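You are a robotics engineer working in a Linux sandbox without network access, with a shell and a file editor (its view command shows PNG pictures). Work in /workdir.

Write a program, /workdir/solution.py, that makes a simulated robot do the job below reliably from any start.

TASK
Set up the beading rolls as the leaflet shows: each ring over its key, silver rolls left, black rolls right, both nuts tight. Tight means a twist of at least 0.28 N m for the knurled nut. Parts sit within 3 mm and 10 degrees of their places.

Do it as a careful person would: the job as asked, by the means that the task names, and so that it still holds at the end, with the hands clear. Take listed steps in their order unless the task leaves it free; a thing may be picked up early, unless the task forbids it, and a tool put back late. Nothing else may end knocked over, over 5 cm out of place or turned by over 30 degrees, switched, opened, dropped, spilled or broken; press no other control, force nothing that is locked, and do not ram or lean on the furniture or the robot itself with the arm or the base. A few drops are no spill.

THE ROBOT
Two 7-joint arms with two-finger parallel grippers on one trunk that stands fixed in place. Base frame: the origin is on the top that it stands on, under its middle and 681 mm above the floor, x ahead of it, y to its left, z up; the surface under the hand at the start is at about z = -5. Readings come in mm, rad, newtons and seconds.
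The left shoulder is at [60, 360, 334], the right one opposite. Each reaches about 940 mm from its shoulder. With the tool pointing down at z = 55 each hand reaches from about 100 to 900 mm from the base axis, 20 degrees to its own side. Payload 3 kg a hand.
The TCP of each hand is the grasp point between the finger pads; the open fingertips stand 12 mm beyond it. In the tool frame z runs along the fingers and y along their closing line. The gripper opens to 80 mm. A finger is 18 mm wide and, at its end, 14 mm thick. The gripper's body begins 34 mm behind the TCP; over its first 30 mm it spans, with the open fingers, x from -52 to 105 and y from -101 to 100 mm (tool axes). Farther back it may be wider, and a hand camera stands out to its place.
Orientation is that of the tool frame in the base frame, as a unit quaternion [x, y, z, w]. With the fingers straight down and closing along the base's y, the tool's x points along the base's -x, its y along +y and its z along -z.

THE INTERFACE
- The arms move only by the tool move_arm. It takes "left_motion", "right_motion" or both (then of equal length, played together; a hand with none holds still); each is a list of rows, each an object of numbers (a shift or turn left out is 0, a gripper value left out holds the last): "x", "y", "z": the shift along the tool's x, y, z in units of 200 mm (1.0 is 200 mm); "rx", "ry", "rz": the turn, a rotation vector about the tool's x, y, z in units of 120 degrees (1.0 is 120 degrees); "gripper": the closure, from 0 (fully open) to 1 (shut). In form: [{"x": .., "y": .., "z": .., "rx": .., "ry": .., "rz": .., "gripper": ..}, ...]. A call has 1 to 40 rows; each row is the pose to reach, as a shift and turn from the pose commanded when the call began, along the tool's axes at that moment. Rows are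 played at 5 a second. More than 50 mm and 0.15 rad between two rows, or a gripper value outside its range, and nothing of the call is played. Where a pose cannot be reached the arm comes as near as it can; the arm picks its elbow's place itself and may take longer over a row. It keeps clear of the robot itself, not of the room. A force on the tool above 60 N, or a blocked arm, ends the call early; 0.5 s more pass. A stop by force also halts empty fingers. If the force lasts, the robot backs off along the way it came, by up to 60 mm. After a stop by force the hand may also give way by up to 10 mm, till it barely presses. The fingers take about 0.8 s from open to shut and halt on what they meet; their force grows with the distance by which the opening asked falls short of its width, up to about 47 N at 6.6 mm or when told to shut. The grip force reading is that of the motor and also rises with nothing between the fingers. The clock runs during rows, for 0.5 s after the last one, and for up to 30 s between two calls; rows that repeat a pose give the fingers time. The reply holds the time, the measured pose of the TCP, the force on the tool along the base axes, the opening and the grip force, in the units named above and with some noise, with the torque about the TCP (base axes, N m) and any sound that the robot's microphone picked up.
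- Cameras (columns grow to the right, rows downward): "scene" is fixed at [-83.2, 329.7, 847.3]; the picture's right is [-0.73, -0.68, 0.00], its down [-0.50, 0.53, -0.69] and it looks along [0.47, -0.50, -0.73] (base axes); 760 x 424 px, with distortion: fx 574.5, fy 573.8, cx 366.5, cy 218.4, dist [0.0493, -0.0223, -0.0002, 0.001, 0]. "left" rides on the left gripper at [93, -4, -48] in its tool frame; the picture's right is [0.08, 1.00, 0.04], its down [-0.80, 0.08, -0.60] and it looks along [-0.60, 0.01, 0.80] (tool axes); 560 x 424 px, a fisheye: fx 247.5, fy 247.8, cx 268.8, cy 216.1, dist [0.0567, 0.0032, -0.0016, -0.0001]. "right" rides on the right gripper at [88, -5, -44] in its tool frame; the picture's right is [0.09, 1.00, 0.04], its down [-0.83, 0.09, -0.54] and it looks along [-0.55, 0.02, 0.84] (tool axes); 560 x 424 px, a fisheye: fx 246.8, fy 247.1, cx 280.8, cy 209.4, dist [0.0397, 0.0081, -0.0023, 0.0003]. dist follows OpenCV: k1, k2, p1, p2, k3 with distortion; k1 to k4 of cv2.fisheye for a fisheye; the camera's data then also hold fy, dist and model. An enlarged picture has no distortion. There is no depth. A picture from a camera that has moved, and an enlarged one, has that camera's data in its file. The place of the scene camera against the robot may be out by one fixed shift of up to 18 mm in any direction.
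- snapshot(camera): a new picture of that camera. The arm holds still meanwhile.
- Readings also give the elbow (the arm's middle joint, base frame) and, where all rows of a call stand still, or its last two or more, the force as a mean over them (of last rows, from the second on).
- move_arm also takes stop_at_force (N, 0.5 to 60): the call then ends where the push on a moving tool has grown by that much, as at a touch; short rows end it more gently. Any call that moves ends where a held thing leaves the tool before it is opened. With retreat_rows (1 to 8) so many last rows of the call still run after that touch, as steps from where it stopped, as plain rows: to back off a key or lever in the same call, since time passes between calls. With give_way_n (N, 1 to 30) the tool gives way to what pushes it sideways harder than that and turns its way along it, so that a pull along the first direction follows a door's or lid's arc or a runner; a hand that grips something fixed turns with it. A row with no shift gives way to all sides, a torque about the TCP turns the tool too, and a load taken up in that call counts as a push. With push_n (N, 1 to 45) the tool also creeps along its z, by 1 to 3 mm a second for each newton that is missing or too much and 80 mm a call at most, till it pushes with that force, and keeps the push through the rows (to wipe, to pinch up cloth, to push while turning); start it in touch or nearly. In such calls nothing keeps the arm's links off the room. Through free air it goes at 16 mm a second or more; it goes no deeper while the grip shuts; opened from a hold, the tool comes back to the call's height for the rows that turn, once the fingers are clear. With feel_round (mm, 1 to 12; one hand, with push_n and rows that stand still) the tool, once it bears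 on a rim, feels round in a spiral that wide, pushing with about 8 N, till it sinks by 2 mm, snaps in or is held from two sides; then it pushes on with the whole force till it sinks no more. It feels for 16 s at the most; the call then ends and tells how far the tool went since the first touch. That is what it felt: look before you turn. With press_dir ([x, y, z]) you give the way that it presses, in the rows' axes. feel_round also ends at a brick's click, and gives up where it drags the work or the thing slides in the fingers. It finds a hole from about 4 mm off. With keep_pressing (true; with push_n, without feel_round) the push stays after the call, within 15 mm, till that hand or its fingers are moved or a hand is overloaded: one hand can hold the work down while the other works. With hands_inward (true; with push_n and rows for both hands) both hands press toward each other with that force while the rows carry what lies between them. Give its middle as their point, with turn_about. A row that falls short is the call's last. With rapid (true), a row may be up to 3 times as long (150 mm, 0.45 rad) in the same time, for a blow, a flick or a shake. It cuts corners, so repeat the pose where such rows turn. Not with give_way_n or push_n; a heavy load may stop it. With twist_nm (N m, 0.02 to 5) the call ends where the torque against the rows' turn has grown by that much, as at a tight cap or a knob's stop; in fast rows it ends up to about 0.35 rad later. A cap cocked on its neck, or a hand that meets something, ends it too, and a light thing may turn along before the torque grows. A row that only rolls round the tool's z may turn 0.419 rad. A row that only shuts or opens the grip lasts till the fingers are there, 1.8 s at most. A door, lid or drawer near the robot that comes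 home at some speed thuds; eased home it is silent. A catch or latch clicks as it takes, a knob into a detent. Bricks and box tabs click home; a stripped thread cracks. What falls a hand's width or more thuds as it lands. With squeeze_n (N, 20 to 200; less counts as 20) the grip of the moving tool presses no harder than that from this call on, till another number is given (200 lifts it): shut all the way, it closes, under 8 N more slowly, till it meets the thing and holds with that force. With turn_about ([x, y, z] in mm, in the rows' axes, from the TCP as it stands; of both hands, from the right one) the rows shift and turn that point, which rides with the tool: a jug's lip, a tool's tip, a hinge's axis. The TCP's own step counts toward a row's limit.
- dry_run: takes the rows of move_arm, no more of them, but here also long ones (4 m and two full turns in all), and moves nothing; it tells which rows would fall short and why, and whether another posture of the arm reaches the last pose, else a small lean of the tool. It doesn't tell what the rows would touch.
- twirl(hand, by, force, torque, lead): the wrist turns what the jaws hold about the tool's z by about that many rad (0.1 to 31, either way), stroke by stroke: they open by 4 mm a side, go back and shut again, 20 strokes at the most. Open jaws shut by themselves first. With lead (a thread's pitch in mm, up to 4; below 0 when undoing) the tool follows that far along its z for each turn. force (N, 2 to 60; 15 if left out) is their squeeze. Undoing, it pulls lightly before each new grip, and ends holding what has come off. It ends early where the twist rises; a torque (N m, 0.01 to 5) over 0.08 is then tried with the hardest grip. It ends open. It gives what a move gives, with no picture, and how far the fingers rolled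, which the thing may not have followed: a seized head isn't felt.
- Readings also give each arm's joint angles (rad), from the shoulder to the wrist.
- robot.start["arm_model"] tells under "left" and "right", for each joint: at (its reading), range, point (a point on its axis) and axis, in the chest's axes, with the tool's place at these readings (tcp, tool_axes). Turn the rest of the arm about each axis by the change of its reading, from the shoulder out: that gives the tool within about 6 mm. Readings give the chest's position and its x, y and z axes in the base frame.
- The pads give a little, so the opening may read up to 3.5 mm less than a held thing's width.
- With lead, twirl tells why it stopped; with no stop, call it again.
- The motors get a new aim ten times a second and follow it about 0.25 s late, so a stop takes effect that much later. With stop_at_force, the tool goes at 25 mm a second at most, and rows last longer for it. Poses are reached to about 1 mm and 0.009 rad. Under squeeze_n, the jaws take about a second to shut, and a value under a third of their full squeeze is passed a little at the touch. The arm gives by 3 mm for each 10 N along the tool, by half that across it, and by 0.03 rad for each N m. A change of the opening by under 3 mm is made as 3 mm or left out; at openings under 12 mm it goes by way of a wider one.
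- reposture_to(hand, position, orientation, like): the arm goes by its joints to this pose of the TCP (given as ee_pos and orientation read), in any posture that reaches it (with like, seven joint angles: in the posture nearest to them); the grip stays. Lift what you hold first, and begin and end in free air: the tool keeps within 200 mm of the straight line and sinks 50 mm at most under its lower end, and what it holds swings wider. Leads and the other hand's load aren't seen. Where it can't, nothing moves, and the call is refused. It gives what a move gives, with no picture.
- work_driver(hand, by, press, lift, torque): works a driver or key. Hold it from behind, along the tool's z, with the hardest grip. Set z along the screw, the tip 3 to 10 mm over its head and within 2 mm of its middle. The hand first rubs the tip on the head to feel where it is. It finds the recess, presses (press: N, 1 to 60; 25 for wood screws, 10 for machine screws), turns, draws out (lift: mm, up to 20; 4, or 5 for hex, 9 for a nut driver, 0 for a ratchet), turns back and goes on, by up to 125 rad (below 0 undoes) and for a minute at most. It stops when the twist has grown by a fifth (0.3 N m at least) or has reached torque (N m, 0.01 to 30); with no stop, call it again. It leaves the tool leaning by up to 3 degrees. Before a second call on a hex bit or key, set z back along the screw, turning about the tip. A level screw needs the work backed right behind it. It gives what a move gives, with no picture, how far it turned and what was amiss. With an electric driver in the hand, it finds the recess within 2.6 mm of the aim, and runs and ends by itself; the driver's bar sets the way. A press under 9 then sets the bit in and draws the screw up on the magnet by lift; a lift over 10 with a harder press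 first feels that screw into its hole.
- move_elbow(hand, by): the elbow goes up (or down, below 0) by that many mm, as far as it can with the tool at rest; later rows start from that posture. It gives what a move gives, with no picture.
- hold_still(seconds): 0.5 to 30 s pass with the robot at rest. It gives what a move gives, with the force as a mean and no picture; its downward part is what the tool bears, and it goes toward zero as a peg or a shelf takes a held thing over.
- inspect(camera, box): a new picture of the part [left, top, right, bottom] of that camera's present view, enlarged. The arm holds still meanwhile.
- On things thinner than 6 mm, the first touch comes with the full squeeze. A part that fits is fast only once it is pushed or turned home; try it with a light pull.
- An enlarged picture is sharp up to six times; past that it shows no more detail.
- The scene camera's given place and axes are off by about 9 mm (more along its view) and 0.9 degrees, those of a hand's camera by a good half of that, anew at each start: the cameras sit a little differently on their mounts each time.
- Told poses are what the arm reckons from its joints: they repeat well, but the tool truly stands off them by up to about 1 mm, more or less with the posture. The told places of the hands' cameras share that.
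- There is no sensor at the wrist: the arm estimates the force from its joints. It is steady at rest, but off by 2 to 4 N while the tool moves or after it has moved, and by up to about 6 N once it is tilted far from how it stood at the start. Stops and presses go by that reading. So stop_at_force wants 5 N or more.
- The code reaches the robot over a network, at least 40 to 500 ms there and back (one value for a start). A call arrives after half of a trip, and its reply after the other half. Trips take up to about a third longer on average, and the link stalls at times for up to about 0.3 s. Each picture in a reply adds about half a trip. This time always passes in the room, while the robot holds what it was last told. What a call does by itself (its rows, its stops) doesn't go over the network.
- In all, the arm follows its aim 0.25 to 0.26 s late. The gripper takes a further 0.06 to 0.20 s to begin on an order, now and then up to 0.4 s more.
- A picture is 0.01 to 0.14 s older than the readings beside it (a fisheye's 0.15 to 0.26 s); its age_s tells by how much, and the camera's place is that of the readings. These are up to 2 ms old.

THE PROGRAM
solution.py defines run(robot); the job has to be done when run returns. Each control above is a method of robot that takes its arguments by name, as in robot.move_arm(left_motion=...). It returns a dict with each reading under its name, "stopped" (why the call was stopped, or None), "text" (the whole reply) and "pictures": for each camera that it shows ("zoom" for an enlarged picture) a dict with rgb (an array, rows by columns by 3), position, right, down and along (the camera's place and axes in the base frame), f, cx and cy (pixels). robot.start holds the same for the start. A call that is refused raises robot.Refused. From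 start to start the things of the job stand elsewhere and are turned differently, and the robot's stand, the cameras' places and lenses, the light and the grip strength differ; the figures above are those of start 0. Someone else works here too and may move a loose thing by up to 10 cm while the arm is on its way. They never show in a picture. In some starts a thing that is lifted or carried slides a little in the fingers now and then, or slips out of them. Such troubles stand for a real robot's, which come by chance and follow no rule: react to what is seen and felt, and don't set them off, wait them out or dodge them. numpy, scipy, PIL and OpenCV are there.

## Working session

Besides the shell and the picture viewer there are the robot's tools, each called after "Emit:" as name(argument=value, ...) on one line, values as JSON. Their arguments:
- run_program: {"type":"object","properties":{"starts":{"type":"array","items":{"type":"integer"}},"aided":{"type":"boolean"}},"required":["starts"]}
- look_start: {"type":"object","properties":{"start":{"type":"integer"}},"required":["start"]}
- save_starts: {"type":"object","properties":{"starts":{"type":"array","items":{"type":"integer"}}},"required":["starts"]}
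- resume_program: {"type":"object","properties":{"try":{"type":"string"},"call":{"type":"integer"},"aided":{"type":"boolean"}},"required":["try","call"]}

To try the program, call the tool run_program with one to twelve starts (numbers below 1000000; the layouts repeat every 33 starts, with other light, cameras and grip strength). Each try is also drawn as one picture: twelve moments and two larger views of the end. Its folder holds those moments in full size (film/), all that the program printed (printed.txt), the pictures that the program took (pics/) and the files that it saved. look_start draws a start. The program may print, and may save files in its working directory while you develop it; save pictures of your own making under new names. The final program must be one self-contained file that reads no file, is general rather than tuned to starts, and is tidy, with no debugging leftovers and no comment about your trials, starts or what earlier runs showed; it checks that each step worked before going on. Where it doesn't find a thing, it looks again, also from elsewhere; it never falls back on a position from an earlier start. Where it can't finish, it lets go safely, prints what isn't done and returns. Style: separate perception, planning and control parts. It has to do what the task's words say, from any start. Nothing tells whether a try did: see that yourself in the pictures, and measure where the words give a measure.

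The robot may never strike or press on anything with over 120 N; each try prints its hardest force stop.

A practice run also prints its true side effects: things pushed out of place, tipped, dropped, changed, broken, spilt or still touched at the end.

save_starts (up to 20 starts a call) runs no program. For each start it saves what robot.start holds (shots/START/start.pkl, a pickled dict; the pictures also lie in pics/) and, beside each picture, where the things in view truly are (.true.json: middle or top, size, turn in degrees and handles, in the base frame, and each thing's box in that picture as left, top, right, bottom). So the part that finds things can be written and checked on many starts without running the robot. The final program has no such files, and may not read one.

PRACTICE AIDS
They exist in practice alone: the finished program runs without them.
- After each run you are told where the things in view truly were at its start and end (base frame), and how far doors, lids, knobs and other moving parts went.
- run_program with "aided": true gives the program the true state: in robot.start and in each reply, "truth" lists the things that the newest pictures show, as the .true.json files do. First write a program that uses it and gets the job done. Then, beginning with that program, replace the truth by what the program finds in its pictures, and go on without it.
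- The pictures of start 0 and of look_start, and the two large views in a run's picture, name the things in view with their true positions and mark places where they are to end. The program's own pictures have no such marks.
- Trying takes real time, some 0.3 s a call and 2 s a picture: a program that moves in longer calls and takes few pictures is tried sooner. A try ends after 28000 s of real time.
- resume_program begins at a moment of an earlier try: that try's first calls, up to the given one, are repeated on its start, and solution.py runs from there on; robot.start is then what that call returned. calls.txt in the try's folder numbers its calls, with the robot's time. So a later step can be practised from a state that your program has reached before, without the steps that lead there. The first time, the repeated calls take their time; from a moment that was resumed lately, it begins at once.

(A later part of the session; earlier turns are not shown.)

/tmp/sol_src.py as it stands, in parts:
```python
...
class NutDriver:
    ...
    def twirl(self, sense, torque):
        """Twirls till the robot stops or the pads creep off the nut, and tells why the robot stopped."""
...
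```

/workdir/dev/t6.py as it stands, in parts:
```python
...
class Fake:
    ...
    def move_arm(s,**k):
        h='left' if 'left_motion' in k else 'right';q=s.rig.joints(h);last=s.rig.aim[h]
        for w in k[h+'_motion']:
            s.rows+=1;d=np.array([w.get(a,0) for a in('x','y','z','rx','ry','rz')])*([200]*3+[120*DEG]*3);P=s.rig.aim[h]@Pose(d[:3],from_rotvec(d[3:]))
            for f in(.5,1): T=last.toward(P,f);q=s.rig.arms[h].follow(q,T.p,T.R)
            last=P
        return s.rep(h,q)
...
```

```bash
cd /workdir; cat > solution.py <<'E'
import numpy as np
from scipy.spatial.transform import Rotation
def show(t,r,h):
    print(t,r.get('stopped'),r[h+'_ee_pos'],r[h+'_ft_force'],r[h+'_wrist_torque'],r[h+'_gripper_width'])
def look(robot,h):
    r=robot.inspect(camera=h,box=[150,120,410,380])
    print([(t['name'],t['centre'],t.get('tilt')) for t in r.get('truth',[]) if 'nut' in t['name']])
def run(robot):
    r=robot.start;h='right'
    r=robot.hold_still(seconds=.5);show('rest',r,h)
    for i in range(3):
        d=np.array(r[h+'_ft_force'])@Rotation.from_quat(r[h+'_orientation']).as_matrix()*[.15,.15,.3]*.7/200
        r=robot.move_arm(right_motion=[dict(zip('xyz',d.tolist()))]*3);show('relax',r,h)
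        if np.linalg.norm(r[h+'_ft_force'])<4: break
    look(robot,h)
    r=robot.twirl(hand=h,by=31,lead=2.24,torque=.36);show('twirl',r,h);print(r.get('strokes'),r.get('heard'));look(robot,h)
E
python3 - <<'E'
import re,glob,numpy as np
R=[]
for f in glob.glob('/workdir/runs/03[0568]_*/log.txt')+glob.glob('/workdir/runs/04[012]_*/log.txt'):
    L=open(f).read()
    for m in re.finditer(r'(.*)\n.*nut on tip \[(.*?)\] \[(.*?)\].*\n(.*)\n(.*)',L):
        F=np.array(m[3].split(),float);R.append((np.hypot(*F[:2]),f[14:-8],'sank' in m[1],F.tolist(),re.sub(' +',' ',m[4])[11:70],re.sub(' +',' ',m[5])[11:45]))
R.sort(reverse=True);print(np.percentile([r[0] for r in R],[25,50,75,90]).round(1))
for r in R[:14]: print(*r[1:])
E
```

```text
[1.1 1.6 2.7 7.3]
040_start106 False [-15.8, 6.4, 10.3] twirl {'fingers rolled': 17.628, 'strokes': 7} twirl [ 0.02 -0.42 1.34] [-0.3 0.3
036_start31 False [15.9, 1.7, -13.4]  twirl {'fingers rolled': 18.675, 'strokes': 7}  twirl [-0.15 -0.47 1.5 ] [-0.8 -1
038_start100 False [11.3, -2.3, -10.9]  twirl {'fingers rolled': 19.024, 'strokes': 7}  twirl [ 0.47 -0.34 4.78] [-0.5 0.
038_start119 False [9.1, -4.6, 8.3]  twirl {'fingers rolled': 18.326, 'strokes': 7}  twirl [-0.26 1.62 4.75] [ 0.9 -0.
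041_start124 True [-2.7, -9.5, 7.2] twirl {'stopped': 'the force on the tool passed its limit a twirl [-1.31 2.01 17.88] [ 0. -0.7
036_start43 False [6.5, 6.5, 8.1] twirl {'fingers rolled': 19.199, 'strokes': 7} twirl [-0.34 -0.01 6.46] [-0.4 -0.
036_start74 True [-7.5, -4.0, 4.8] twirl {'fingers rolled': 17.279, 'strokes': 7} twirl [ 0.19 -0.54 5.39] [ 0.1 -1.
040_start147 False [2.5, -7.5, -1.6]  twirl {'fingers rolled': 19.373, 'strokes': 7}  twirl [-0.28 0.79 6.3 ] [-0.4 0.4
040_start108 False [-7.1, -2.4, 2.3]  twirl {'fingers rolled': 18.151, 'strokes': 7}  twirl [-0.45 -0.23 8.62] [-0.5 -3
036_start30 True [-6.7, 3.1, 7.6] twirl {'fingers rolled': 17.802, 'strokes': 7} twirl [ 0.44 -0.1 4.3 ] [ 0.4 1.7 
040_start103 False [-4.4, 5.7, 10.3]  twirl {'fingers rolled': 19.199, 'strokes': 7}  twirl [ 0.18 -0.88 8.23] [-0.8 -0
036_start90 False [6.2, -2.0, 3.7]  stroke -2.25 0.36 False 2.25 12.25 [8. 0.7 0.4] [-0.01 -0.  stroke -2.25 0.36 False 2.26 11.6
036_start65 False [1.4, 5.9, 7.0] twirl {'fingers rolled': 18.5, 'strokes': 7} twirl [-0.36 0.3 9.48] [ 0.6 -0.6 
042_start166 True [5.3, -0.9, -6.4]  twirl {'fingers rolled': 19.024, 'strokes': 7}  twirl [-0. 0.22 4.96] [-1. 1.2 -2
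```

Emit:
resume_program(try="045_start212", call=397, aided=true)

```text
start 212: the program ran to its end; ended at 972 s after 7 calls; force stops 0; side effects: the hand isn't clear of br bridge; picture: runs/047_start212/film.png
truly, at the start (base frame, mm): long spacer middle [351.0, -227.0, 11.0], turned -155.0 degrees; triple ridged roll middle [211.0, -244.0, 11.0], turned 66.0 degrees; short spacer middle [451.0, 293.0, 5.0], turned -94.0 degrees; twin ridged roll middle [225.0, 82.0, 13.0], turned 113.0 degrees; brass bush middle [125.0, 60.0, 5.0], turned 91.0 degrees; long spacer middle [434.0, 73.0, 11.0], turned -9.0 degrees; triple grooved roll middle [481.0, -69.0, 11.0], turned 144.0 degrees; short spacer middle [469.0, -339.0, 5.0], turned 70.0 degrees; twin grooved roll middle [102.0, -101.0, 13.0], turned 135.0 degrees; brass bush middle [430.0, -186.0, 5.0], turned 176.0 degrees; steady bridge middle [549.0, -455.0, 5.0], turned 111.0 degrees; rim guide middle [157.0, 189.0, 13.0], turned -98.0 degrees; knurled nut middle [319.0, 267.0, 6.0], turned -157.0 degrees; knurled nut middle [457.0, 190.0, 6.0], turned 114.0 degrees; leaflet middle [667.0, -77.0, 135.0], turned -86.0 degrees; cup lid middle [446.0, 474.0, 9.0], turned 109.0 degrees
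truly, at the end (base frame, mm): triple ridged roll middle [344.0, -2.0, 64.0], turned -85.0 degrees; twin ridged roll middle [344.0, -2.0, 113.0], turned -84.0 degrees; brass bush middle [350.0, -80.0, 139.0], turned -85.0 degrees; long spacer middle [344.0, -2.0, 35.0], turned -86.0 degrees; triple grooved roll middle [350.0, -80.0, 64.0], turned -86.0 degrees; twin grooved roll middle [350.0, -80.0, 113.0], turned -85.0 degrees; brass bush middle [344.0, -2.0, 139.0], turned -86.0 degrees; steady bridge middle [346.0, -41.0, 156.0], turned -86.0 degrees; rim guide middle [157.0, 189.0, 13.0], turned -98.0 degrees; knurled nut middle [350.0, -80.0, 183.0], turned -160.0 degrees; knurled nut middle [344.0, -2.0, 175.0], turned 39.0 degrees; leaflet middle [667.0, -77.0, 135.0], turned -86.0 degrees
rest None [350.2, -80.5, 196.3] [5.7, -0.9, -0.1] [0.13, 0.1, -0.06] 38.4
relax None [350.2, -80.5, 196.3] [7.6, 6.0, -8.0] [-0.29, 0.22, 0.07] 38.4
relax None [350.2, -80.5, 196.1] [9.5, 1.6, -1.1] [-0.52, 0.99, -0.03] 38.4
relax None [350.2, -80.4, 196.0] [-1.8, -3.1, 8.5] [-0.33, 0.23, -0.01] 38.5
[('knurled nut', [350.0, -80.0, 189.0], 0), ('knurled nut', [344.0, -2.0, 175.0], 0)]
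twirl None [350.3, -80.5, 190.9] [0.4, 0.3, -0.4] [-0.05, 0.03, 0.16] 59.5
7 None
[('knurled nut', [350.0, -80.0, 183.0], 0), ('knurled nut', [344.0, -2.0, 175.0], 0)]
```

```bash
cd /workdir; cat > solution.py <<'E'
import numpy as np
from scipy.spatial.transform import Rotation
def show(t,r,h):
    print(t,r.get('stopped'),r[h+'_ee_pos'],r[h+'_ft_force'],r[h+'_gripper_width'])
def look(robot,h):
    r=robot.inspect(camera=h,box=[150,120,410,380])
    print([(t['name'],t['centre'],t.get('tilt')) for t in r.get('truth',[]) if 'nut' in t['name']])
def run(robot):
    r=robot.start;h='right';p=np.array(r[h+'_ee_pos']);show('start',r,h)
    r=robot.move_arm(right_motion=[{'gripper':1-(r[h+'_gripper_width']+8)/80}]*2);show('open',r,h)
    d=(p-r[h+'_ee_pos'])@Rotation.from_quat(r[h+'_orientation']).as_matrix()/200
    r=robot.move_arm(right_motion=[dict(zip('xyz',d.tolist()))]);show('centre',r,h)
    look(robot,h)
    r=robot.twirl(hand=h,by=31,lead=2.2,torque=.36);show('twirl',r,h);print(r.get('strokes'),r.get('heard'));look(robot,h)
E
```

```text
(no output)
```

Emit:
resume_program(try="045_start212", call=397, aided=true)

```text
start 212: the program ran to its end; ended at 971 s after 5 calls; force stops 0; side effects: the hand isn't clear of br bridge; picture: runs/048_start212/film.png
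truly, at the start (base frame, mm): long spacer middle [351.0, -227.0, 11.0], turned -155.0 degrees; triple ridged roll middle [211.0, -244.0, 11.0], turned 66.0 degrees; short spacer middle [451.0, 293.0, 5.0], turned -94.0 degrees; twin ridged roll middle [225.0, 82.0, 13.0], turned 113.0 degrees; brass bush middle [125.0, 60.0, 5.0], turned 91.0 degrees; long spacer middle [434.0, 73.0, 11.0], turned -9.0 degrees; triple grooved roll middle [481.0, -69.0, 11.0], turned 144.0 degrees; short spacer middle [469.0, -339.0, 5.0], turned 70.0 degrees; twin grooved roll middle [102.0, -101.0, 13.0], turned 135.0 degrees; brass bush middle [430.0, -186.0, 5.0], turned 176.0 degrees; steady bridge middle [549.0, -455.0, 5.0], turned 111.0 degrees; rim guide middle [157.0, 189.0, 13.0], turned -98.0 degrees; knurled nut middle [319.0, 267.0, 6.0], turned -157.0 degrees; knurled nut middle [457.0, 190.0, 6.0], turned 114.0 degrees; leaflet middle [667.0, -77.0, 135.0], turned -86.0 degrees; cup lid middle [446.0, 474.0, 9.0], turned 109.0 degrees
truly, at the end (base frame, mm): triple ridged roll middle [344.0, -2.0, 64.0], turned -85.0 degrees; twin ridged roll middle [344.0, -2.0, 113.0], turned -84.0 degrees; brass bush middle [350.0, -80.0, 139.0], turned -85.0 degrees; long spacer middle [344.0, -2.0, 35.0], turned -86.0 degrees; triple grooved roll middle [350.0, -80.0, 64.0], turned -86.0 degrees; twin grooved roll middle [350.0, -80.0, 113.0], turned -85.0 degrees; brass bush middle [344.0, -2.0, 139.0], turned -86.0 degrees; steady bridge middle [346.0, -41.0, 156.0], turned -86.0 degrees; rim guide middle [157.0, 189.0, 13.0], turned -98.0 degrees; knurled nut middle [350.0, -80.0, 183.0], turned -162.0 degrees; knurled nut middle [344.0, -2.0, 175.0], turned 39.0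 degrees; leaflet middle [667.0, -77.0, 135.0], turned -86.0 degrees
start None [350.2, -80.5, 196.3] [13.4, 7.6, -12.9] 38.4
open None [350.2, -80.6, 196.3] [0.0, 0.2, -0.8] 46.4
centre None [348.9, -79.8, 194.7] [1.1, 1.5, 1.1] 46.4
[('knurled nut', [350.0, -80.0, 189.0], 0), ('knurled nut', [344.0, -2.0, 175.0], 0)]
twirl None [350.3, -79.9, 188.0] [0.9, 2.4, -0.6] 59.5
7 None
[('knurled nut', [350.0, -80.0, 183.0], 0), ('knurled nut', [344.0, -2.0, 175.0], 0)]
```

Emit:
resume_program(try="041_start124", call=345, aided=true)

```text
start 124: the program ran to its end; ended at 680 s after 5 calls; force stops 0; side effects: the hand isn't clear of br bridge; picture: runs/049_start124/film.png
truly, at the start (base frame, mm): long spacer middle [297.0, 145.0, 5.0], turned -29.0 degrees; triple ridged roll middle [300.0, 306.0, 5.0], turned 82.0 degrees; twin ridged roll middle [201.0, -231.0, 7.0], turned -173.0 degrees; brass bush middle [438.0, -182.0, 0.0], turned 41.0 degrees; long spacer middle [474.0, -30.0, 5.0], turned -16.0 degrees; triple grooved roll middle [236.0, -317.0, 5.0], turned 82.0 degrees; short spacer middle [355.0, 139.0, 0.0], turned -19.0 degrees; twin grooved roll middle [183.0, -85.0, 7.0], turned -81.0 degrees; brass bush middle [259.0, 243.0, 0.0], turned -132.0 degrees; steady bridge middle [393.0, -362.0, 0.0], turned 143.0 degrees; rim guide middle [180.0, 81.0, 7.0], turned -114.0 degrees; knurled nut middle [383.0, 240.0, 1.0], turned 51.0 degrees; knurled nut middle [452.0, 92.0, 1.0], turned 92.0 degrees; leaflet middle [616.0, -67.0, 128.0], turned -95.0 degrees; cup lid middle [387.0, 479.0, 4.0], turned 128.0 degrees; cup lid middle [482.0, 536.0, 4.0], turned 88.0 degrees
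truly, at the end (base frame, mm): long spacer middle [330.0, 21.0, 29.0], turned -94.0 degrees; triple ridged roll middle [330.0, 21.0, 57.0], turned -96.0 degrees; short spacer middle [323.0, -58.0, 80.0], turned -95.0 degrees; twin ridged roll middle [330.0, 22.0, 105.0], turned -94.0 degrees; brass bush middle [322.0, -58.0, 130.0], turned -95.0 degrees; long spacer middle [323.0, -58.0, 29.0], turned -97.0 degrees; triple grooved roll middle [323.0, -58.0, 57.0], turned -96.0 degrees; short spacer middle [330.0, 21.0, 80.0], turned -95.0 degrees; twin grooved roll middle [322.0, -59.0, 105.0], turned -95.0 degrees; brass bush middle [330.0, 21.0, 130.0], turned -95.0 degrees; steady bridge middle [326.0, -18.0, 147.0], turned 85.0 degrees; rim guide middle [180.0, 81.0, 7.0], turned -114.0 degrees; knurled nut middle [330.0, 21.0, 170.0], turned 57.0 degrees; knurled nut middle [452.0, 92.0, 1.0], turned 92.0 degrees; leaflet middle [616.0, -67.0, 128.0], turned -95.0 degrees
start stopped in row 3 (right hand): it sank and bears again, or is held from two sides; the commanded pose is now the measured one [330.1, 21.1, 182.0] [-2.7, -9.5, 7.2] 39.3
open None [330.1, 21.1, 181.9] [-0.2, -1.3, 0.7] 47.5
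centre None [330.1, 21.1, 181.9] [-0.2, -1.4, 0.6] 47.5
[('knurled nut', [330.0, 21.0, 175.0], 0), ('knurled nut', [452.0, 92.0, 1.0], 0)]
twirl None [329.9, 21.0, 175.7] [-0.7, -1.0, 1.0] 60.7
7 None
[('knurled nut', [330.0, 21.0, 170.0], 0), ('knurled nut', [452.0, 92.0, 1.0], 0)]
```

```bash
cd /workdir && ls src dev && cat src/56*
```

```text
dev:
ba0.py
base.py
build.py
c1.py
c2.py
c3.py
c4.py
c5.py
cv.py
ed.py
errs.py
f1.py
fa.py
final_a.py
final_b.py
fo.py
hops.py
kin0.py
lay.py
lg.sh
lib.py
mont.py
ns.py
p1.py
p2.py
p3.py
pp.py
res.sh
se.py
show.py
sl.sh
st.py
sum.py
t1.py
t2.py
t3.py
t4.py
t5.py
t6.py
t7.py
tones.py
unused.py
v.py
vv.py
w1.py

src:
00_head.py
10_geometry.py
12_solid.py
20_camera.py
22_image.py
24_fixture.py
26_parts.py
28_closeup.py
29_fallen.py
30_room.py
40_planner.py
42_router.py
44_grips.py
50_control.py
54_mover.py
56_nuts.py
60_scout.py
64_fitter.py
70_job.py
95_dev.py


class NutDriver:
    """Turns a nut that a hand holds on its thread: by rolling the wrist, or by swinging a leaning hand round it."""

    TIGHT, FIRM = 0.36, 0.6  # N m

    def __init__(self, rig, planner, hold, seat, pitch):
        self.rig, self.planner, self.pitch = rig, planner, pitch
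        self.hand, self.grip, self.kind = hold.hand, hold.grip, hold.kind
        top = (rig.pose(self.hand) @ self.grip.inverse()).p
        self.centre = np.r_[top[:2], seat.pose.p[2]]
        self.level = top[2] - seat.pose.p[2]
        self.turn_left = 2 * np.pi * (self.level / pitch + 3)
        self.leans = np.pi - hold.grip.tilt > 3 * DEG

    def tighten(self):
        """Runs the nut down and then turns it as firmly as the pads allow; tells whether it got tight."""
        tight = False
        if not self.leans:
            tight = "torque asked" in self.twirl(1, self.TIGHT)
            self.level = 0.0
        tight = tight or self.swing_down()
        return self.stroke(0.7, self.FIRM, 0.02) or tight

    def undo(self):
        """Ends with the nut off its thread and in the fingers."""
        if not self.leans:
            self.twirl(-1, 2 * self.FIRM)
        if self.leans or self.rig.opening(self.hand) > 2 * self.kind.radius + 2:
            self.rig.set_opening(self.hand, release_opening(self.kind))
            raise Hopeless("the nut neither goes home nor comes off")

    def twirl(self, sense, torque):
        """Twirls till the robot stops or the pads creep off the nut, and tells why the robot stopped."""
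        rig, hand = self.rig, self.hand
        for _ in range(6):
            before = rig.pose(hand).p[2]
            reply = rig.call("twirl", hand=hand, by=31 * sense, lead=self.pitch * sense, torque=torque)
            rig.aim[hand] = rig.pose(hand)
            log('twirl', rig.pose(hand).p - self.centre - self.grip.p[2] * UP, rig.force(hand), rig.opening(hand)) #dev
            if reply["stopped"] or sense * (rig.pose(hand).p[2] - before) > 1.5:
                return reply["stopped"] or ""
        return ""

    def swing(self, by, level, **options):
        """Swings the hand round the shaft to where it holds a nut at this level; tells why it stopped, or None."""
        nut = self.rig.aim[self.hand] @ self.grip.inverse()
        heights = np.linspace(nut.p[2], self.centre[2] + level, 5)
        arc = [Pose((*self.centre[:2], heights[k]), rot_z(nut.yaw + by * k / 4)) @ self.grip for k in range(1, 5)]
        return self.rig.move(self.hand, *arc, **options)

    def stroke(self, reach, twist, pace):
        """Grips the nut anew and turns it, pressing lightly; tells whether the twist soon rose by that much."""
        rig, hand = self.rig, self.hand
        rig.set_opening(hand, release_opening(self.kind) + 3)
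        ahead, back = self.planner.swivel_range(hand, self.centre)
        back = np.clip(reach + ahead, 0, back)
        self.swing(back, self.level, turn=0.14)
        if rig.set_opening(hand, 0) < 2 * self.kind.radius - 6:
            rig.set_opening(hand, release_opening(self.kind))
            raise Slipped("the nut has left its thread")
        before, ahead = rig.pose(hand), np.clip(self.planner.swivel_range(hand, self.centre)[0], -reach, -back)
        stopped = self.swing(ahead, self.level + ahead * self.pitch / (2 * np.pi) - 1, turn=pace, twist_nm=twist)
        turned = before.gap(rig.pose(hand))[1]
        self.level = max(self.level + rig.pose(hand).p[2] - before.p[2], 0)
        self.turn_left -= max(turned, 0.4)
        log('stroke', ahead, twist, bool(stopped), turned, self.level, rig.force(hand), rig.torque(hand)) #dev
        return bool(stopped) and turned < 0.7

    def swing_down(self):
        """Turns the nut stroke by stroke; tells whether it came to resist a quick stroke and then a slow one."""
        while self.turn_left > 0:
            if self.stroke(2.4, self.TIGHT, 0.1) and self.stroke(0.7, self.TIGHT, 0.02):
                return True
        return False
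```

```bash
cd /workdir && cat src/64* && cat src/50*
```

```text
# ======================================================================================
# The job: handling the parts
# ======================================================================================

@dataclass
class Hold:
    """A part in a hand; the grip is the tool's pose in the part's frame."""
    hand: str
    kind: Kind
    grip: Pose
    for_seat: bool
    sags: bool = False
    fallen: bool = False
    touched_early: bool = False


class Fitter:
    """Picks parts up, sets them down and puts them in their seats, and checks each of these."""

    def __init__(self, mover, grips, fixture):
        self.mover, self.rig, self.grips, self.room, self.fixture = mover, mover.rig, grips, grips.room, fixture
        self.hold = None
        self.last_seen = fixture.pose.p

    def close_up(self, hand, kind, pose, margin=16):
        view = self.rig.look(hand, pose.p - kind.height / 3 * UP, max(kind.radius, kind.half_length) + margin)
        return CloseUp(view, pose.p)

    def note_hold(self, hold):
        if self.hold:
            self.last_seen = self.rig.pose(self.hold.hand).p
        self.hold = hold
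        self.mover.loads = {hand: np.zeros((0, 4)) for hand in HANDS}
        if hold:
            self.mover.loads[hold.hand] = part_balls(hold.kind, hold.grip.inverse())

    def measure(self, hand, part):
        """Corrects the kind and the pose of a loose part from close by; forgets the part if it is not there."""
        close, bench_z = self.close_up(hand, part.kind, part.pose), self.room.bench_z
        kinds = [kind.sized(self.fixture) for kind in KINDS if kind.family == part.kind.family]
        fits = [close.standing(kind, Pose((*part.pose.p[:2], bench_z + kind.height), part.pose.R), 7) for kind in kinds]
        found = max(fits, key=lambda fit: fit.quality)
        kind = min(kinds, key=lambda k: abs(bench_z + k.height - found.pose.p[2]))
        log('measure', kind.name, found.pose.p - part.pose.p, 'dz', found.pose.p[2] - bench_z - kind.height, 'dyaw', wrap(found.pose.yaw - part.pose.yaw) / DEG, 'q', found.quality) #dev
        shift, turn = found.pose.gap(part.pose)
        least = CLEAR_FIT * (0.7 if shift < 2.5 and turn < 8 * DEG else 1.25)
        if found.quality < least or abs(bench_z + kind.height - found.pose.p[2]) > 3:
            self.room.loose.remove(part)
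            self.room.mistaken.append(part)
            raise Lost("it is not where it was seen")
        part.kind, part.pose, part.measured = kind, found.pose, True

    def grasp(self, hand, width, tool, slack=2.0):
        """Goes down to a tool pose and shuts the fingers; goes back up unless they hold a thing of that width."""
        rig, hover, opening = self.rig, self.rig.aim[hand], self.rig.opening(hand)
        rig.move(hand, tool.raised(min(40, hover.p[2] - tool.p[2])), tool, step=5, stop_at_force=12)
        if rig.is_at(hand, tool, 4.5):
            excess = rig.set_opening(hand, 0) - width
            log('grasp', excess) #dev
            if -5 < excess < slack:
                return True
            rig.set_opening(hand, opening)
        rig.move(hand, rig.aim[hand].raised(30), hover)
        return False

    def lift(self, part, hold, tool, slack):
        """Takes a loose part off the bench from a tool pose."""
        self.room.loose.remove(part)
        if not self.grasp(hold.hand, width_in(part.kind, hold.grip), tool, slack):
            self.grips.failed.append(tool)
            raise Lost("the fingers did not get it")
        self.note_hold(hold)
        self.rig.move(hold.hand, tool.raised(HOVER), step=15)

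    def pick(self, part, plans, for_seat):
        """Lifts a part. It is left standing if it turns out to be another kind, or not to stand as thought."""
        self.last_seen, kind, thought = part.pose.p, part.kind, part.pose
        plan = self.mover.approach(plans)
        self.rig.set_opening(plan.hand, plan.opening)
        self.measure(plan.hand, part)
        if part.kind != kind or thought.gap(part.pose)[1] > 12 * DEG:
            raise Trouble("it does not stand as it seemed")
        grip = thought.inverse() @ plan.tool
        slack = 2 + 12 * abs(grip.R[2, 1]) + 45 * abs(skew(kind, grip))
        self.lift(part, Hold(plan.hand, kind, settled(kind, grip), for_seat), part.pose @ grip, slack)
        if kind.is_bar and abs(grip.p[0]) > 5:
            self.check_grip()

    def pick_fallen(self, part, plans):
        """Lifts a part that has fallen over."""
        self.last_seen = part.pose.p
        plan = self.mover.approach(plans)
        self.rig.set_opening(plan.hand, plan.opening)
        grip = part.pose.inverse() @ plan.tool
        self.lift(part, Hold(plan.hand, part.kind, grip, for_seat=False, fallen=True), plan.tool, 5)

    def drag(self, part, plans):
        """Pulls a ring, by a fingertip in its bore, out of a place where no grip gets at it."""
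        rig, thought, self.last_seen = self.rig, part.pose, part.pose.p
        plan = self.mover.approach(plans)
        rig.set_opening(plan.hand, plan.opening)
        self.measure(plan.hand, part)
        self.room.loose.remove(part)
        hook = plan.tool.shifted(part.pose.p - thought.p)
        if not rig.move(plan.hand, hook.raised(40), hook.raised(8), step=5, stop_at_force=12):
            rig.move(plan.hand, hook, step=1, stop_at_force=6)
        log('NOTE hooked', rig.pose(plan.hand).p - hook.p, rig.force(plan.hand)) #dev
        if rig.is_at(plan.hand, hook, 4.5):
            rig.move(plan.hand, hook.shifted(plan.pull), step=3, stop_at_force=15)
        log('NOTE dragged', rig.pose(plan.hand).p - hook.p, rig.force(plan.hand)) #dev
        rig.move(plan.hand, rig.aim[plan.hand].raised(HOVER), step=10)
        raise Lost("no grip gets at it")

    def let_go(self, rise, opening=None):
        hand = self.hold.hand
        self.rig.set_opening(hand, opening or self.rig.opening(hand) + 11)
        self.note_hold(None)
        self.rig.move(hand, self.rig.aim[hand].raised(rise), step=15)

    def check_grip(self, close=None):
        """Measures how the part sits in the fingers. A bar that sags is noted as it will be once it is propped up."""
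        hold = self.hold
        close = close or self.close_up(hold.hand, hold.kind, self.rig.aim[hold.hand] @ hold.grip.inverse())
        if self.rig.opening(hold.hand) < 2 * hold.kind.radius - 8:
            raise Slipped("the part is no longer in the fingers")
        part = close.held(hold.kind, hold.grip)
        d = hold.grip @ close.view.tool.inverse() @ part.pose; log('held', close.view.tool.local(part.pose.p) - hold.grip.inverse().p, hold.grip.R.T @ to_rotvec(d.R) / DEG, 'q', part.quality) #dev
        if part.quality > CLEAR_FIT and unit(part.pose.local(close.view.pose.p))[2] > 0.2:
            grip = part.pose.inverse() @ close.view.tool
            hold.sags |= hold.kind.is_bar and abs(grip.p[0]) > 15 and grip.gap(hold.grip)[1] > 3 * DEG
            hold.grip, before = Pose(grip.p, hold.grip.R) if hold.sags else grip, hold.grip
            self.mover.loads[hold.hand] = part_balls(hold.kind, grip.inverse())
            if before.gap(hold.grip)[1] > 6 * DEG:
                raise Trouble("it has turned in the fingers")

    def set_down(self, seat):
        """Stands the held part on the bench, where a hand can take it on to its seat.

        A part that has tilted in the fingers unseen touches early, and is pressed level. If it stays high at
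        two places, it is the bench that it bears on.
        """
        hold = self.hold
        plan = self.mover.approach(self.grips.staging(hold.hand, hold.kind, hold.grip, seat))
        spot, hover = plan.tool @ (landing(hold.kind, hold.grip).pose @ hold.grip).inverse(), self.rig.aim[hold.hand]
        if not hold.fallen:
            self.check_grip()
        down = landing(hold.kind, hold.grip)
        part = Part(hold.kind, spot @ down.pose, measured=True, set_down=True)
        tool = part.pose @ hold.grip
        self.rig.move(hold.hand, tool.raised(40), tool.raised(-0.3), step=5, stop_at_force=12)
        if self.rig.pose(hold.hand).p[2] > tool.p[2] + 6:
            log('NOTE early touch', self.rig.pose(hold.hand).p - tool.p, self.rig.force(hold.hand)) #dev
            self.rig.move(hold.hand, tool, step=2, stop_at_force=20)
        log('set down', self.rig.pose(hold.hand).p - tool.p, down.cost, down.pose.tilt / DEG, 180 - tool.tilt / DEG, self.rig.force(hold.hand)) #dev
        high = self.rig.pose(hold.hand).p[2] > tool.p[2] + 6
        if high and not hold.touched_early:
            hold.touched_early = True
            self.rig.move(hold.hand, hover)
            self.room.fixed.append(part.solid)
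            raise Trouble("something stands where it was to be set down")
        self.let_go(HOVER)
        if high or hold.fallen or not down.sure:
            raise Lost("it does not come to stand upright")
        self.room.add(part)

    def lay_down(self):
        """Lowers the held part where it is till it bears on something, and lets go."""
        hand, tool = self.hold.hand, self.rig.aim[self.hold.hand]
        self.rig.move(hand, tool.raised(self.room.bench_z + FINGERTIP - tool.p[2]), stop_at_force=8)
        self.let_go(HOVER)

    def line_up(self, seat):
        """Carries the held part over its seat. Returns the seat as it shows from there, turned as the part will be."""
        hold = self.hold
        plans = shortlist(self.grips.fittings(hold.hand, seat, [hold.grip]))
        hold.for_seat = bool(plans)
        plan = self.mover.approach(plans)
        seat = replace(seat, pose=Pose(seat.pose.p, plan.tool.R @ hold.grip.R.T))
        close = self.close_up(hold.hand, hold.kind, seat.hover.raised(-15), 28)
        self.check_grip(close)
        if seat.kind.keyway:
            return seat
        radius = self.fixture.scale * (Fixture.PIN_TIP_RADIUS if seat.kind.name == GUIDE.name else Fixture.TIP_RADIUS)
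        tips = [seat.above_tips(0).apply((end * seat.kind.half_span, 0, -seat.kind.height)) for end in (1, -1)]
        nearer = min(tips, key=lambda tip: np.linalg.norm(tip - close.view.pose.p))
        return replace(seat, pose=seat.pose.shifted(close.tip_shift(nearer, radius)))

    def prop_up(self, seat):
        """Rests the sagging rim guide with its middle on the nearer pin, and slides it level over the other one."""
        hold, span = self.hold, seat.kind.half_span
        outward = seat.pose.R @ unit(hold.grip.p * [1, 0, 0])

        def tools(*places):
            return [seat.above_tips(gap).shifted(offset * outward) @ hold.grip for offset, gap in places]

        self.rig.move(hold.hand, *tools((span + 3, 55), (span + 3, -1.5)), step=5, stop_at_force=10)
        self.check_grip()
        self.rig.move(hold.hand, *tools((span / 2, -1.2), (0, -0.8)), step=3, stop_at_force=10)

    def lead_down(self, tool, force):
        """Lowers the held part to a tool pose; returns how far aside it had to go, or None if it stays caught.

        A bar that catches is felt into its place. A ring is tried a little to each side instead, since pressing
        on it would run the palm onto the shaft.
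        """
        rig, hand, is_bar = self.rig, self.hold.hand, self.hold.kind.is_bar
        for aside in [np.zeros(3), *circle(1.2, 0, [] if is_bar else full_turn(4))]:
            start = tool.shifted(aside).raised(rig.aim[hand].p[2] - tool.p[2] + np.linalg.norm(aside))
            rig.move(hand, start, tool.shifted(aside), step=4, stop_at_force=force)
            log('slide', rig.pose(hand).p - tool.p, rig.force(hand)) #dev
            if is_bar and rig.pose(hand).p[2] > tool.p[2] + 2.5:
                rig.feel_round(hand)
                aside = (rig.pose(hand).p - tool.p) * [1, 1, 0]
                log('NOTE felt', rig.pose(hand).p - tool.p, rig.force(hand)) #dev
            if rig.pose(hand).p[2] < tool.p[2] + 2.5:
                return aside
            log('NOTE caught') #dev
        return None

    def slide_on(self, seat):
        """Leads a ring or a bar down over its shafts or pins, and lets go of it. A ring slides the rest of the way."""
        rig, hold = self.rig, self.hold
        if hold.sags:
            self.prop_up(seat)
        else:
            rig.move(hold.hand, seat.above_tips(20) @ hold.grip, seat.above_tips(4) @ hold.grip, step=10)
        aside = self.lead_down(seat.above_tips(-6) @ hold.grip, 10)
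        if aside is not None:
            aside = self.lead_down(seat.release(hold.grip).shifted(aside) @ hold.grip, 20)
        threaded = not hold.kind.is_bar and rig.pose(hold.hand).p[2] < (seat.above_tips(-20) @ hold.grip).p[2]
        if aside is None and not threaded:
            rig.move(hold.hand, seat.hover @ hold.grip, step=10)
            raise Trouble("it does not slide on")
        self.let_go((seat.hover @ hold.grip).p[2] - rig.aim[hold.hand].p[2], release_opening(hold.kind))

    def screw_on(self, seat):
        """Sets a nut on its thread and turns it till it is tight; takes it off again if it does not get tight."""
        rig, hold = self.rig, self.hold
        rig.move(hold.hand, seat.above_tips(20) @ hold.grip, seat.above_tips(3) @ hold.grip, step=10)
        rig.move(hold.hand, seat.above_tips(-8) @ hold.grip, step=1, stop_at_force=6)
        rig.feel_round(hold.hand)
        log('nut on tip', rig.pose(hold.hand).p - (seat.pose @ hold.grip).p, rig.force(hold.hand), rig.joints(hold.hand)) #dev
        self.note_hold(None)
        tight = NutDriver(rig, self.mover.planner, hold, seat, self.fixture.thread_pitch).tighten()
        rig.set_opening(hold.hand, release_opening(hold.kind))
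        rig.move(hold.hand, rig.aim[hold.hand].raised(seat.hover.p[2] - seat.pose.p[2]), step=15)
        return tight

    def shows_seated(self, hand, seat):
        """Whether the part shows in its seat. A ring that is not home stays on the tip of its key, which is far higher."""
        part = self.close_up(hand, seat.kind, seat.pose).seated(seat.kind, seat.pose)
        log('SEATED', seat.name, part.pose.p - seat.pose.p, 'q', part.quality) #dev
        clear, within = (0.8, 7.0) if seat.kind.keyway else (1.2, 3.0)
        return part.quality > clear * CLEAR_FIT and abs(part.pose.p[2] - seat.pose.p[2]) < within

    def feels_part(self, hold, tool_z):
        """Shuts the fingers at a height below the hand; tells whether they hold the part then."""
        above = self.rig.aim[hold.hand]
        self.rig.set_opening(hold.hand, release_opening(hold.kind))
        return self.grasp(hold.hand, 2 * hold.kind.radius, above.raised(tool_z - above.p[2]))

    def take_back(self, hold, seat, let_go):
        """Feels for a part that has stuck above its seat, or for a loose nut, and lifts it off; tells whether it did."""
        rig, hand, hover = self.rig, hold.hand, self.rig.aim[hold.hand]
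        is_nut = seat.kind.name == NUT.name
        gripping_z = (seat.release(hold.grip) @ hold.grip).p[2] + 4 * is_nut
        clear_z = seat.pose.p[2] + np.abs(hold.grip.R[2]) @ [9, 0, FINGERTIP] + 1.5
        levels = [gripping_z] if clear_z < gripping_z or (is_nut and not let_go) else [clear_z, gripping_z]
        log('NOTE take back') #dev
        found = all(self.feels_part(hold, level) for level in levels)
        if found and is_nut:
            NutDriver(rig, self.mover.planner, hold, seat, self.fixture.thread_pitch).undo()
        self.note_hold(hold if found else None)
        rig.move(hand, rig.aim[hand].raised(hover.p[2] - rig.aim[hand].p[2]), step=5, stop_at_force=30)
        return found

    def fit(self, seat):
        """Puts the held part in its seat. One that was let go as planned and is not felt above its seat is home."""
        hold, seat = self.hold, self.line_up(seat)
        is_nut, let_go = seat.kind.name == NUT.name, True
        try:
            if is_nut:
                let_go = self.screw_on(seat)
            else:
                self.slide_on(seat)
        except Slipped:
            let_go = False
            self.note_hold(None)
            self.rig.move(hold.hand, self.rig.aim[hold.hand].raised(seat.hover.p[2] - self.rig.aim[hold.hand].p[2]), step=10)
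        if (let_go or not is_nut) and self.shows_seated(hold.hand, seat):
            return
        if self.take_back(hold, seat, let_go):
            raise Trouble("it did not go home")
        if not let_go:
            raise Lost("it fell from its seat")
# ======================================================================================
# Control
# ======================================================================================

class Rig:
    """The robot's controls in terms of poses in the base frame."""

    FULL_OPENING = 80.0
    MOST_KNOCKS = 4

    def __init__(self, robot):
        self.robot = robot
        self.readings = dict(robot.start)
        self.arms = {h: Arm(robot.start["arm_model"][h], robot.start["chest position"]) for h in HANDS}
        self.cameras = {h: HandCamera(robot.start["pictures"][h], self.pose(h)) for h in HANDS}
        self.aim = {h: self.pose(h) for h in HANDS}
        self.last_opening = {h: self.opening(h) for h in HANDS}
        self.at_rest = True
        self.knocks = 0

    def pose(self, hand):
        axes = Rotation.from_quat(self.readings[hand + "_orientation"]).as_matrix()
        return Pose(self.readings[hand + "_ee_pos"], axes)

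    def joints(self, hand):
        return np.array(self.readings[hand + "_joint angles"], float)

    def opening(self, hand):
        return float(self.readings[hand + "_gripper_width"])

    def force(self, hand):
        return np.array(self.readings[hand + "_ft_force"], float)

    def torque(self, hand):
        return np.array(self.readings[hand + "_wrist_torque"], float)

    def call(self, control, **arguments):
        try:
            reply = getattr(self.robot, control)(**arguments)
        except self.robot.Refused as refusal:
            raise Blocked(f"the robot refused a move ({refusal})") from refusal
        self.readings.update(reply)
        self.at_rest = control == "hold_still"
        if "passed its limit" in (reply["stopped"] or ""):
            self.knocks += 1
            if self.knocks > self.MOST_KNOCKS:
                raise Hopeless("the arm keeps running into something")
        return reply

    def rows(self, hand, poses, step, turn):
        """Rows, as shifts and turns, that lead straight from pose to pose, at most `step` mm and `turn` rad each."""
        rows, last = [], self.aim[hand]
        for pose in poses:
            distance, angle = last.gap(pose)
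            count = int(max(distance / step, angle / turn) - 1e-6) + 1
            for k in range(1, count + 1):
                change = self.aim[hand].inverse() @ last.toward(pose, k / count)
                rows.append(np.r_[change.p, to_rotvec(change.R)])
            last = pose
        return np.array(rows)

    @staticmethod
    def motion(hand, rows):
        values = (rows / np.repeat([200, 120 * DEG], 3)).tolist()
        return {hand + "_motion": [dict(zip(("x", "y", "z", "rx", "ry", "rz"), row)) for row in values]}

    def move(self, hand, *poses, step=25.0, turn=0.12, **options):
        """Moves the tool straight through the poses; tells why it stopped early, or None."""
        rows = self.rows(hand, poses, step, turn)
        while len(rows) > 40:
            step, turn = step * 1.1, turn * 1.1
            rows = self.rows(hand, poses, step, turn)
        reply = self.call("move_arm", **self.motion(hand, rows), **options)
        self.note_aim(hand, poses[-1], reply["stopped"], 10.0 if options else 1.3)
        self.check_hold(hand, reply)
        return reply["stopped"]

    def note_aim(self, hand, meant, stopped, within):
        """Keeps track of the pose that the robot holds as commanded, from which the next rows count."""
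        measured = self.pose(hand)
        strayed = stopped or meant.gap(measured)[0] > within
        self.aim[hand] = measured if strayed else meant.toward(measured, 0.3 * (within < 2))

    def feel_round(self, hand):
        """Presses lightly downward and circles till what the hand holds sinks over the rim that it bears on."""
        down = (-UP @ self.aim[hand].R).tolist()
        reply = self.call("move_arm", **{hand + "_motion": [{"z": 0.0}] * 3}, push_n=8, feel_round=3, press_dir=down)
        self.aim[hand] = self.pose(hand)
        self.check_hold(hand, reply)

    def reaches(self, hand, poses):
        """Whether the robot itself finds that it can move the tool through these poses."""
        rows = self.rows(hand, poses[::-1][::len(poses) // 40 + 1][::-1], np.inf, np.inf)
        for before, turn in zip(rows[:, 3:], rows[1:, 3:]):
            turn[:] = min(turn, turn - 2 * np.pi * unit(turn), key=lambda same: np.linalg.norm(same - before))
        return "fall short" not in self.robot.dry_run(**self.motion(hand, rows))["text"]

    def is_at(self, hand, pose, within=8.0):
        distance, angle = self.pose(hand).gap(pose)
        return distance < within and angle < 0.04

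    def hop(self, hand, q):
        """Goes to a posture with the joints moving evenly; tells whether the tool got there."""
        pose = self.arms[hand].pose(q)
        try:
            reply = self.call("reposture_to", hand=hand, position=pose.p.tolist(),
                              orientation=Rotation.from_matrix(pose.R).as_quat().tolist(), like=q.tolist())
        except Blocked:
            return False
        arrived = not reply["stopped"] and self.is_at(hand, pose)
        self.aim[hand] = self.pose(hand)
        self.check_hold(hand, reply)
        return arrived

    def check_hold(self, hand, reply):
        """Fingers that lose their part go on shutting, maybe on a shaft, so they are opened again at once."""
        if "left the tool" in (reply["stopped"] or ""):
            self.set_opening(hand, self.last_opening[hand] + 7)
            raise Slipped("the part slipped out of the fingers")

    def set_opening(self, hand, opening):
        closure = float(np.clip(1 - opening / self.FULL_OPENING, 0, 1))
        self.call("move_arm", **{hand + "_motion": [{"gripper": closure}] * 2})
        self.last_opening[hand] = self.opening(hand)
        return self.opening(hand)

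    def rest(self, seconds=0.5):
        self.call("hold_still", seconds=seconds)

    def look(self, hand, point, radius):
        """An enlarged picture of what lies within `radius` of a point."""
        if not self.at_rest:
            self.rest()
        camera = self.cameras[hand]
        seen = (self.pose(hand) @ camera.mount).local(point)
        half = np.clip(camera.lens.focal[0] * np.arctan(radius / np.linalg.norm(seen)), 30, 165)
        middle = np.clip(camera.lens.pixels(seen), half, camera.lens.size - half)
        box = np.r_[middle - half, middle + half].round().astype(int).tolist()
        return View(self.robot.inspect(camera=hand, box=box)["pictures"]["zoom"], camera, self.opening(hand))
```

```bash
cd /workdir && cat dev/ed.py && grep -n "def release_opening" -A6 src/*.py && cat solution.py | head -60
```

```text
def sub(f,*pairs):
    import glob
    f=glob.glob('/workdir/src/'+f+'*')[0];s=open(f).read()
    for a,b in pairs:
        if isinstance(a,tuple): i=s.index(a[0]);j=s.index(a[1],i) if a[1] else len(s);s=s[:i]+b+s[j:]
        else: assert a in s,(f,a);s=s.replace(a,b)
    open(f,'w').write(s)
src/44_grips.py:214:def release_opening(kind):
src/44_grips.py-215-    return 2 * kind.radius + (3 if kind.name == GUIDE.name else 7)
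src/44_grips.py-216-
src/44_grips.py-217-
src/44_grips.py-218-def lean_cost(kind, tool):
src/44_grips.py-219-    """Parts are best fitted from straight above, a nut most of all."""
src/44_grips.py-220-    lean = np.pi - tool.tilt
import numpy as np
from scipy.spatial.transform import Rotation
def show(t,r,h):
    print(t,r.get('stopped'),r[h+'_ee_pos'],r[h+'_ft_force'],r[h+'_gripper_width'])
def look(robot,h):
    r=robot.inspect(camera=h,box=[150,120,410,380])
    print([(t['name'],t['centre'],t.get('tilt')) for t in r.get('truth',[]) if 'nut' in t['name']])
def run(robot):
    r=robot.start;h='right';p=np.array(r[h+'_ee_pos']);show('start',r,h)
    r=robot.move_arm(right_motion=[{'gripper':1-(r[h+'_gripper_width']+8)/80}]*2);show('open',r,h)
    d=(p-r[h+'_ee_pos'])@Rotation.from_quat(r[h+'_orientation']).as_matrix()/200
    r=robot.move_arm(right_motion=[dict(zip('xyz',d.tolist()))]);show('centre',r,h)
    look(robot,h)
    r=robot.twirl(hand=h,by=31,lead=2.2,torque=.36);show('twirl',r,h);print(r.get('strokes'),r.get('heard'));look(robot,h)
```

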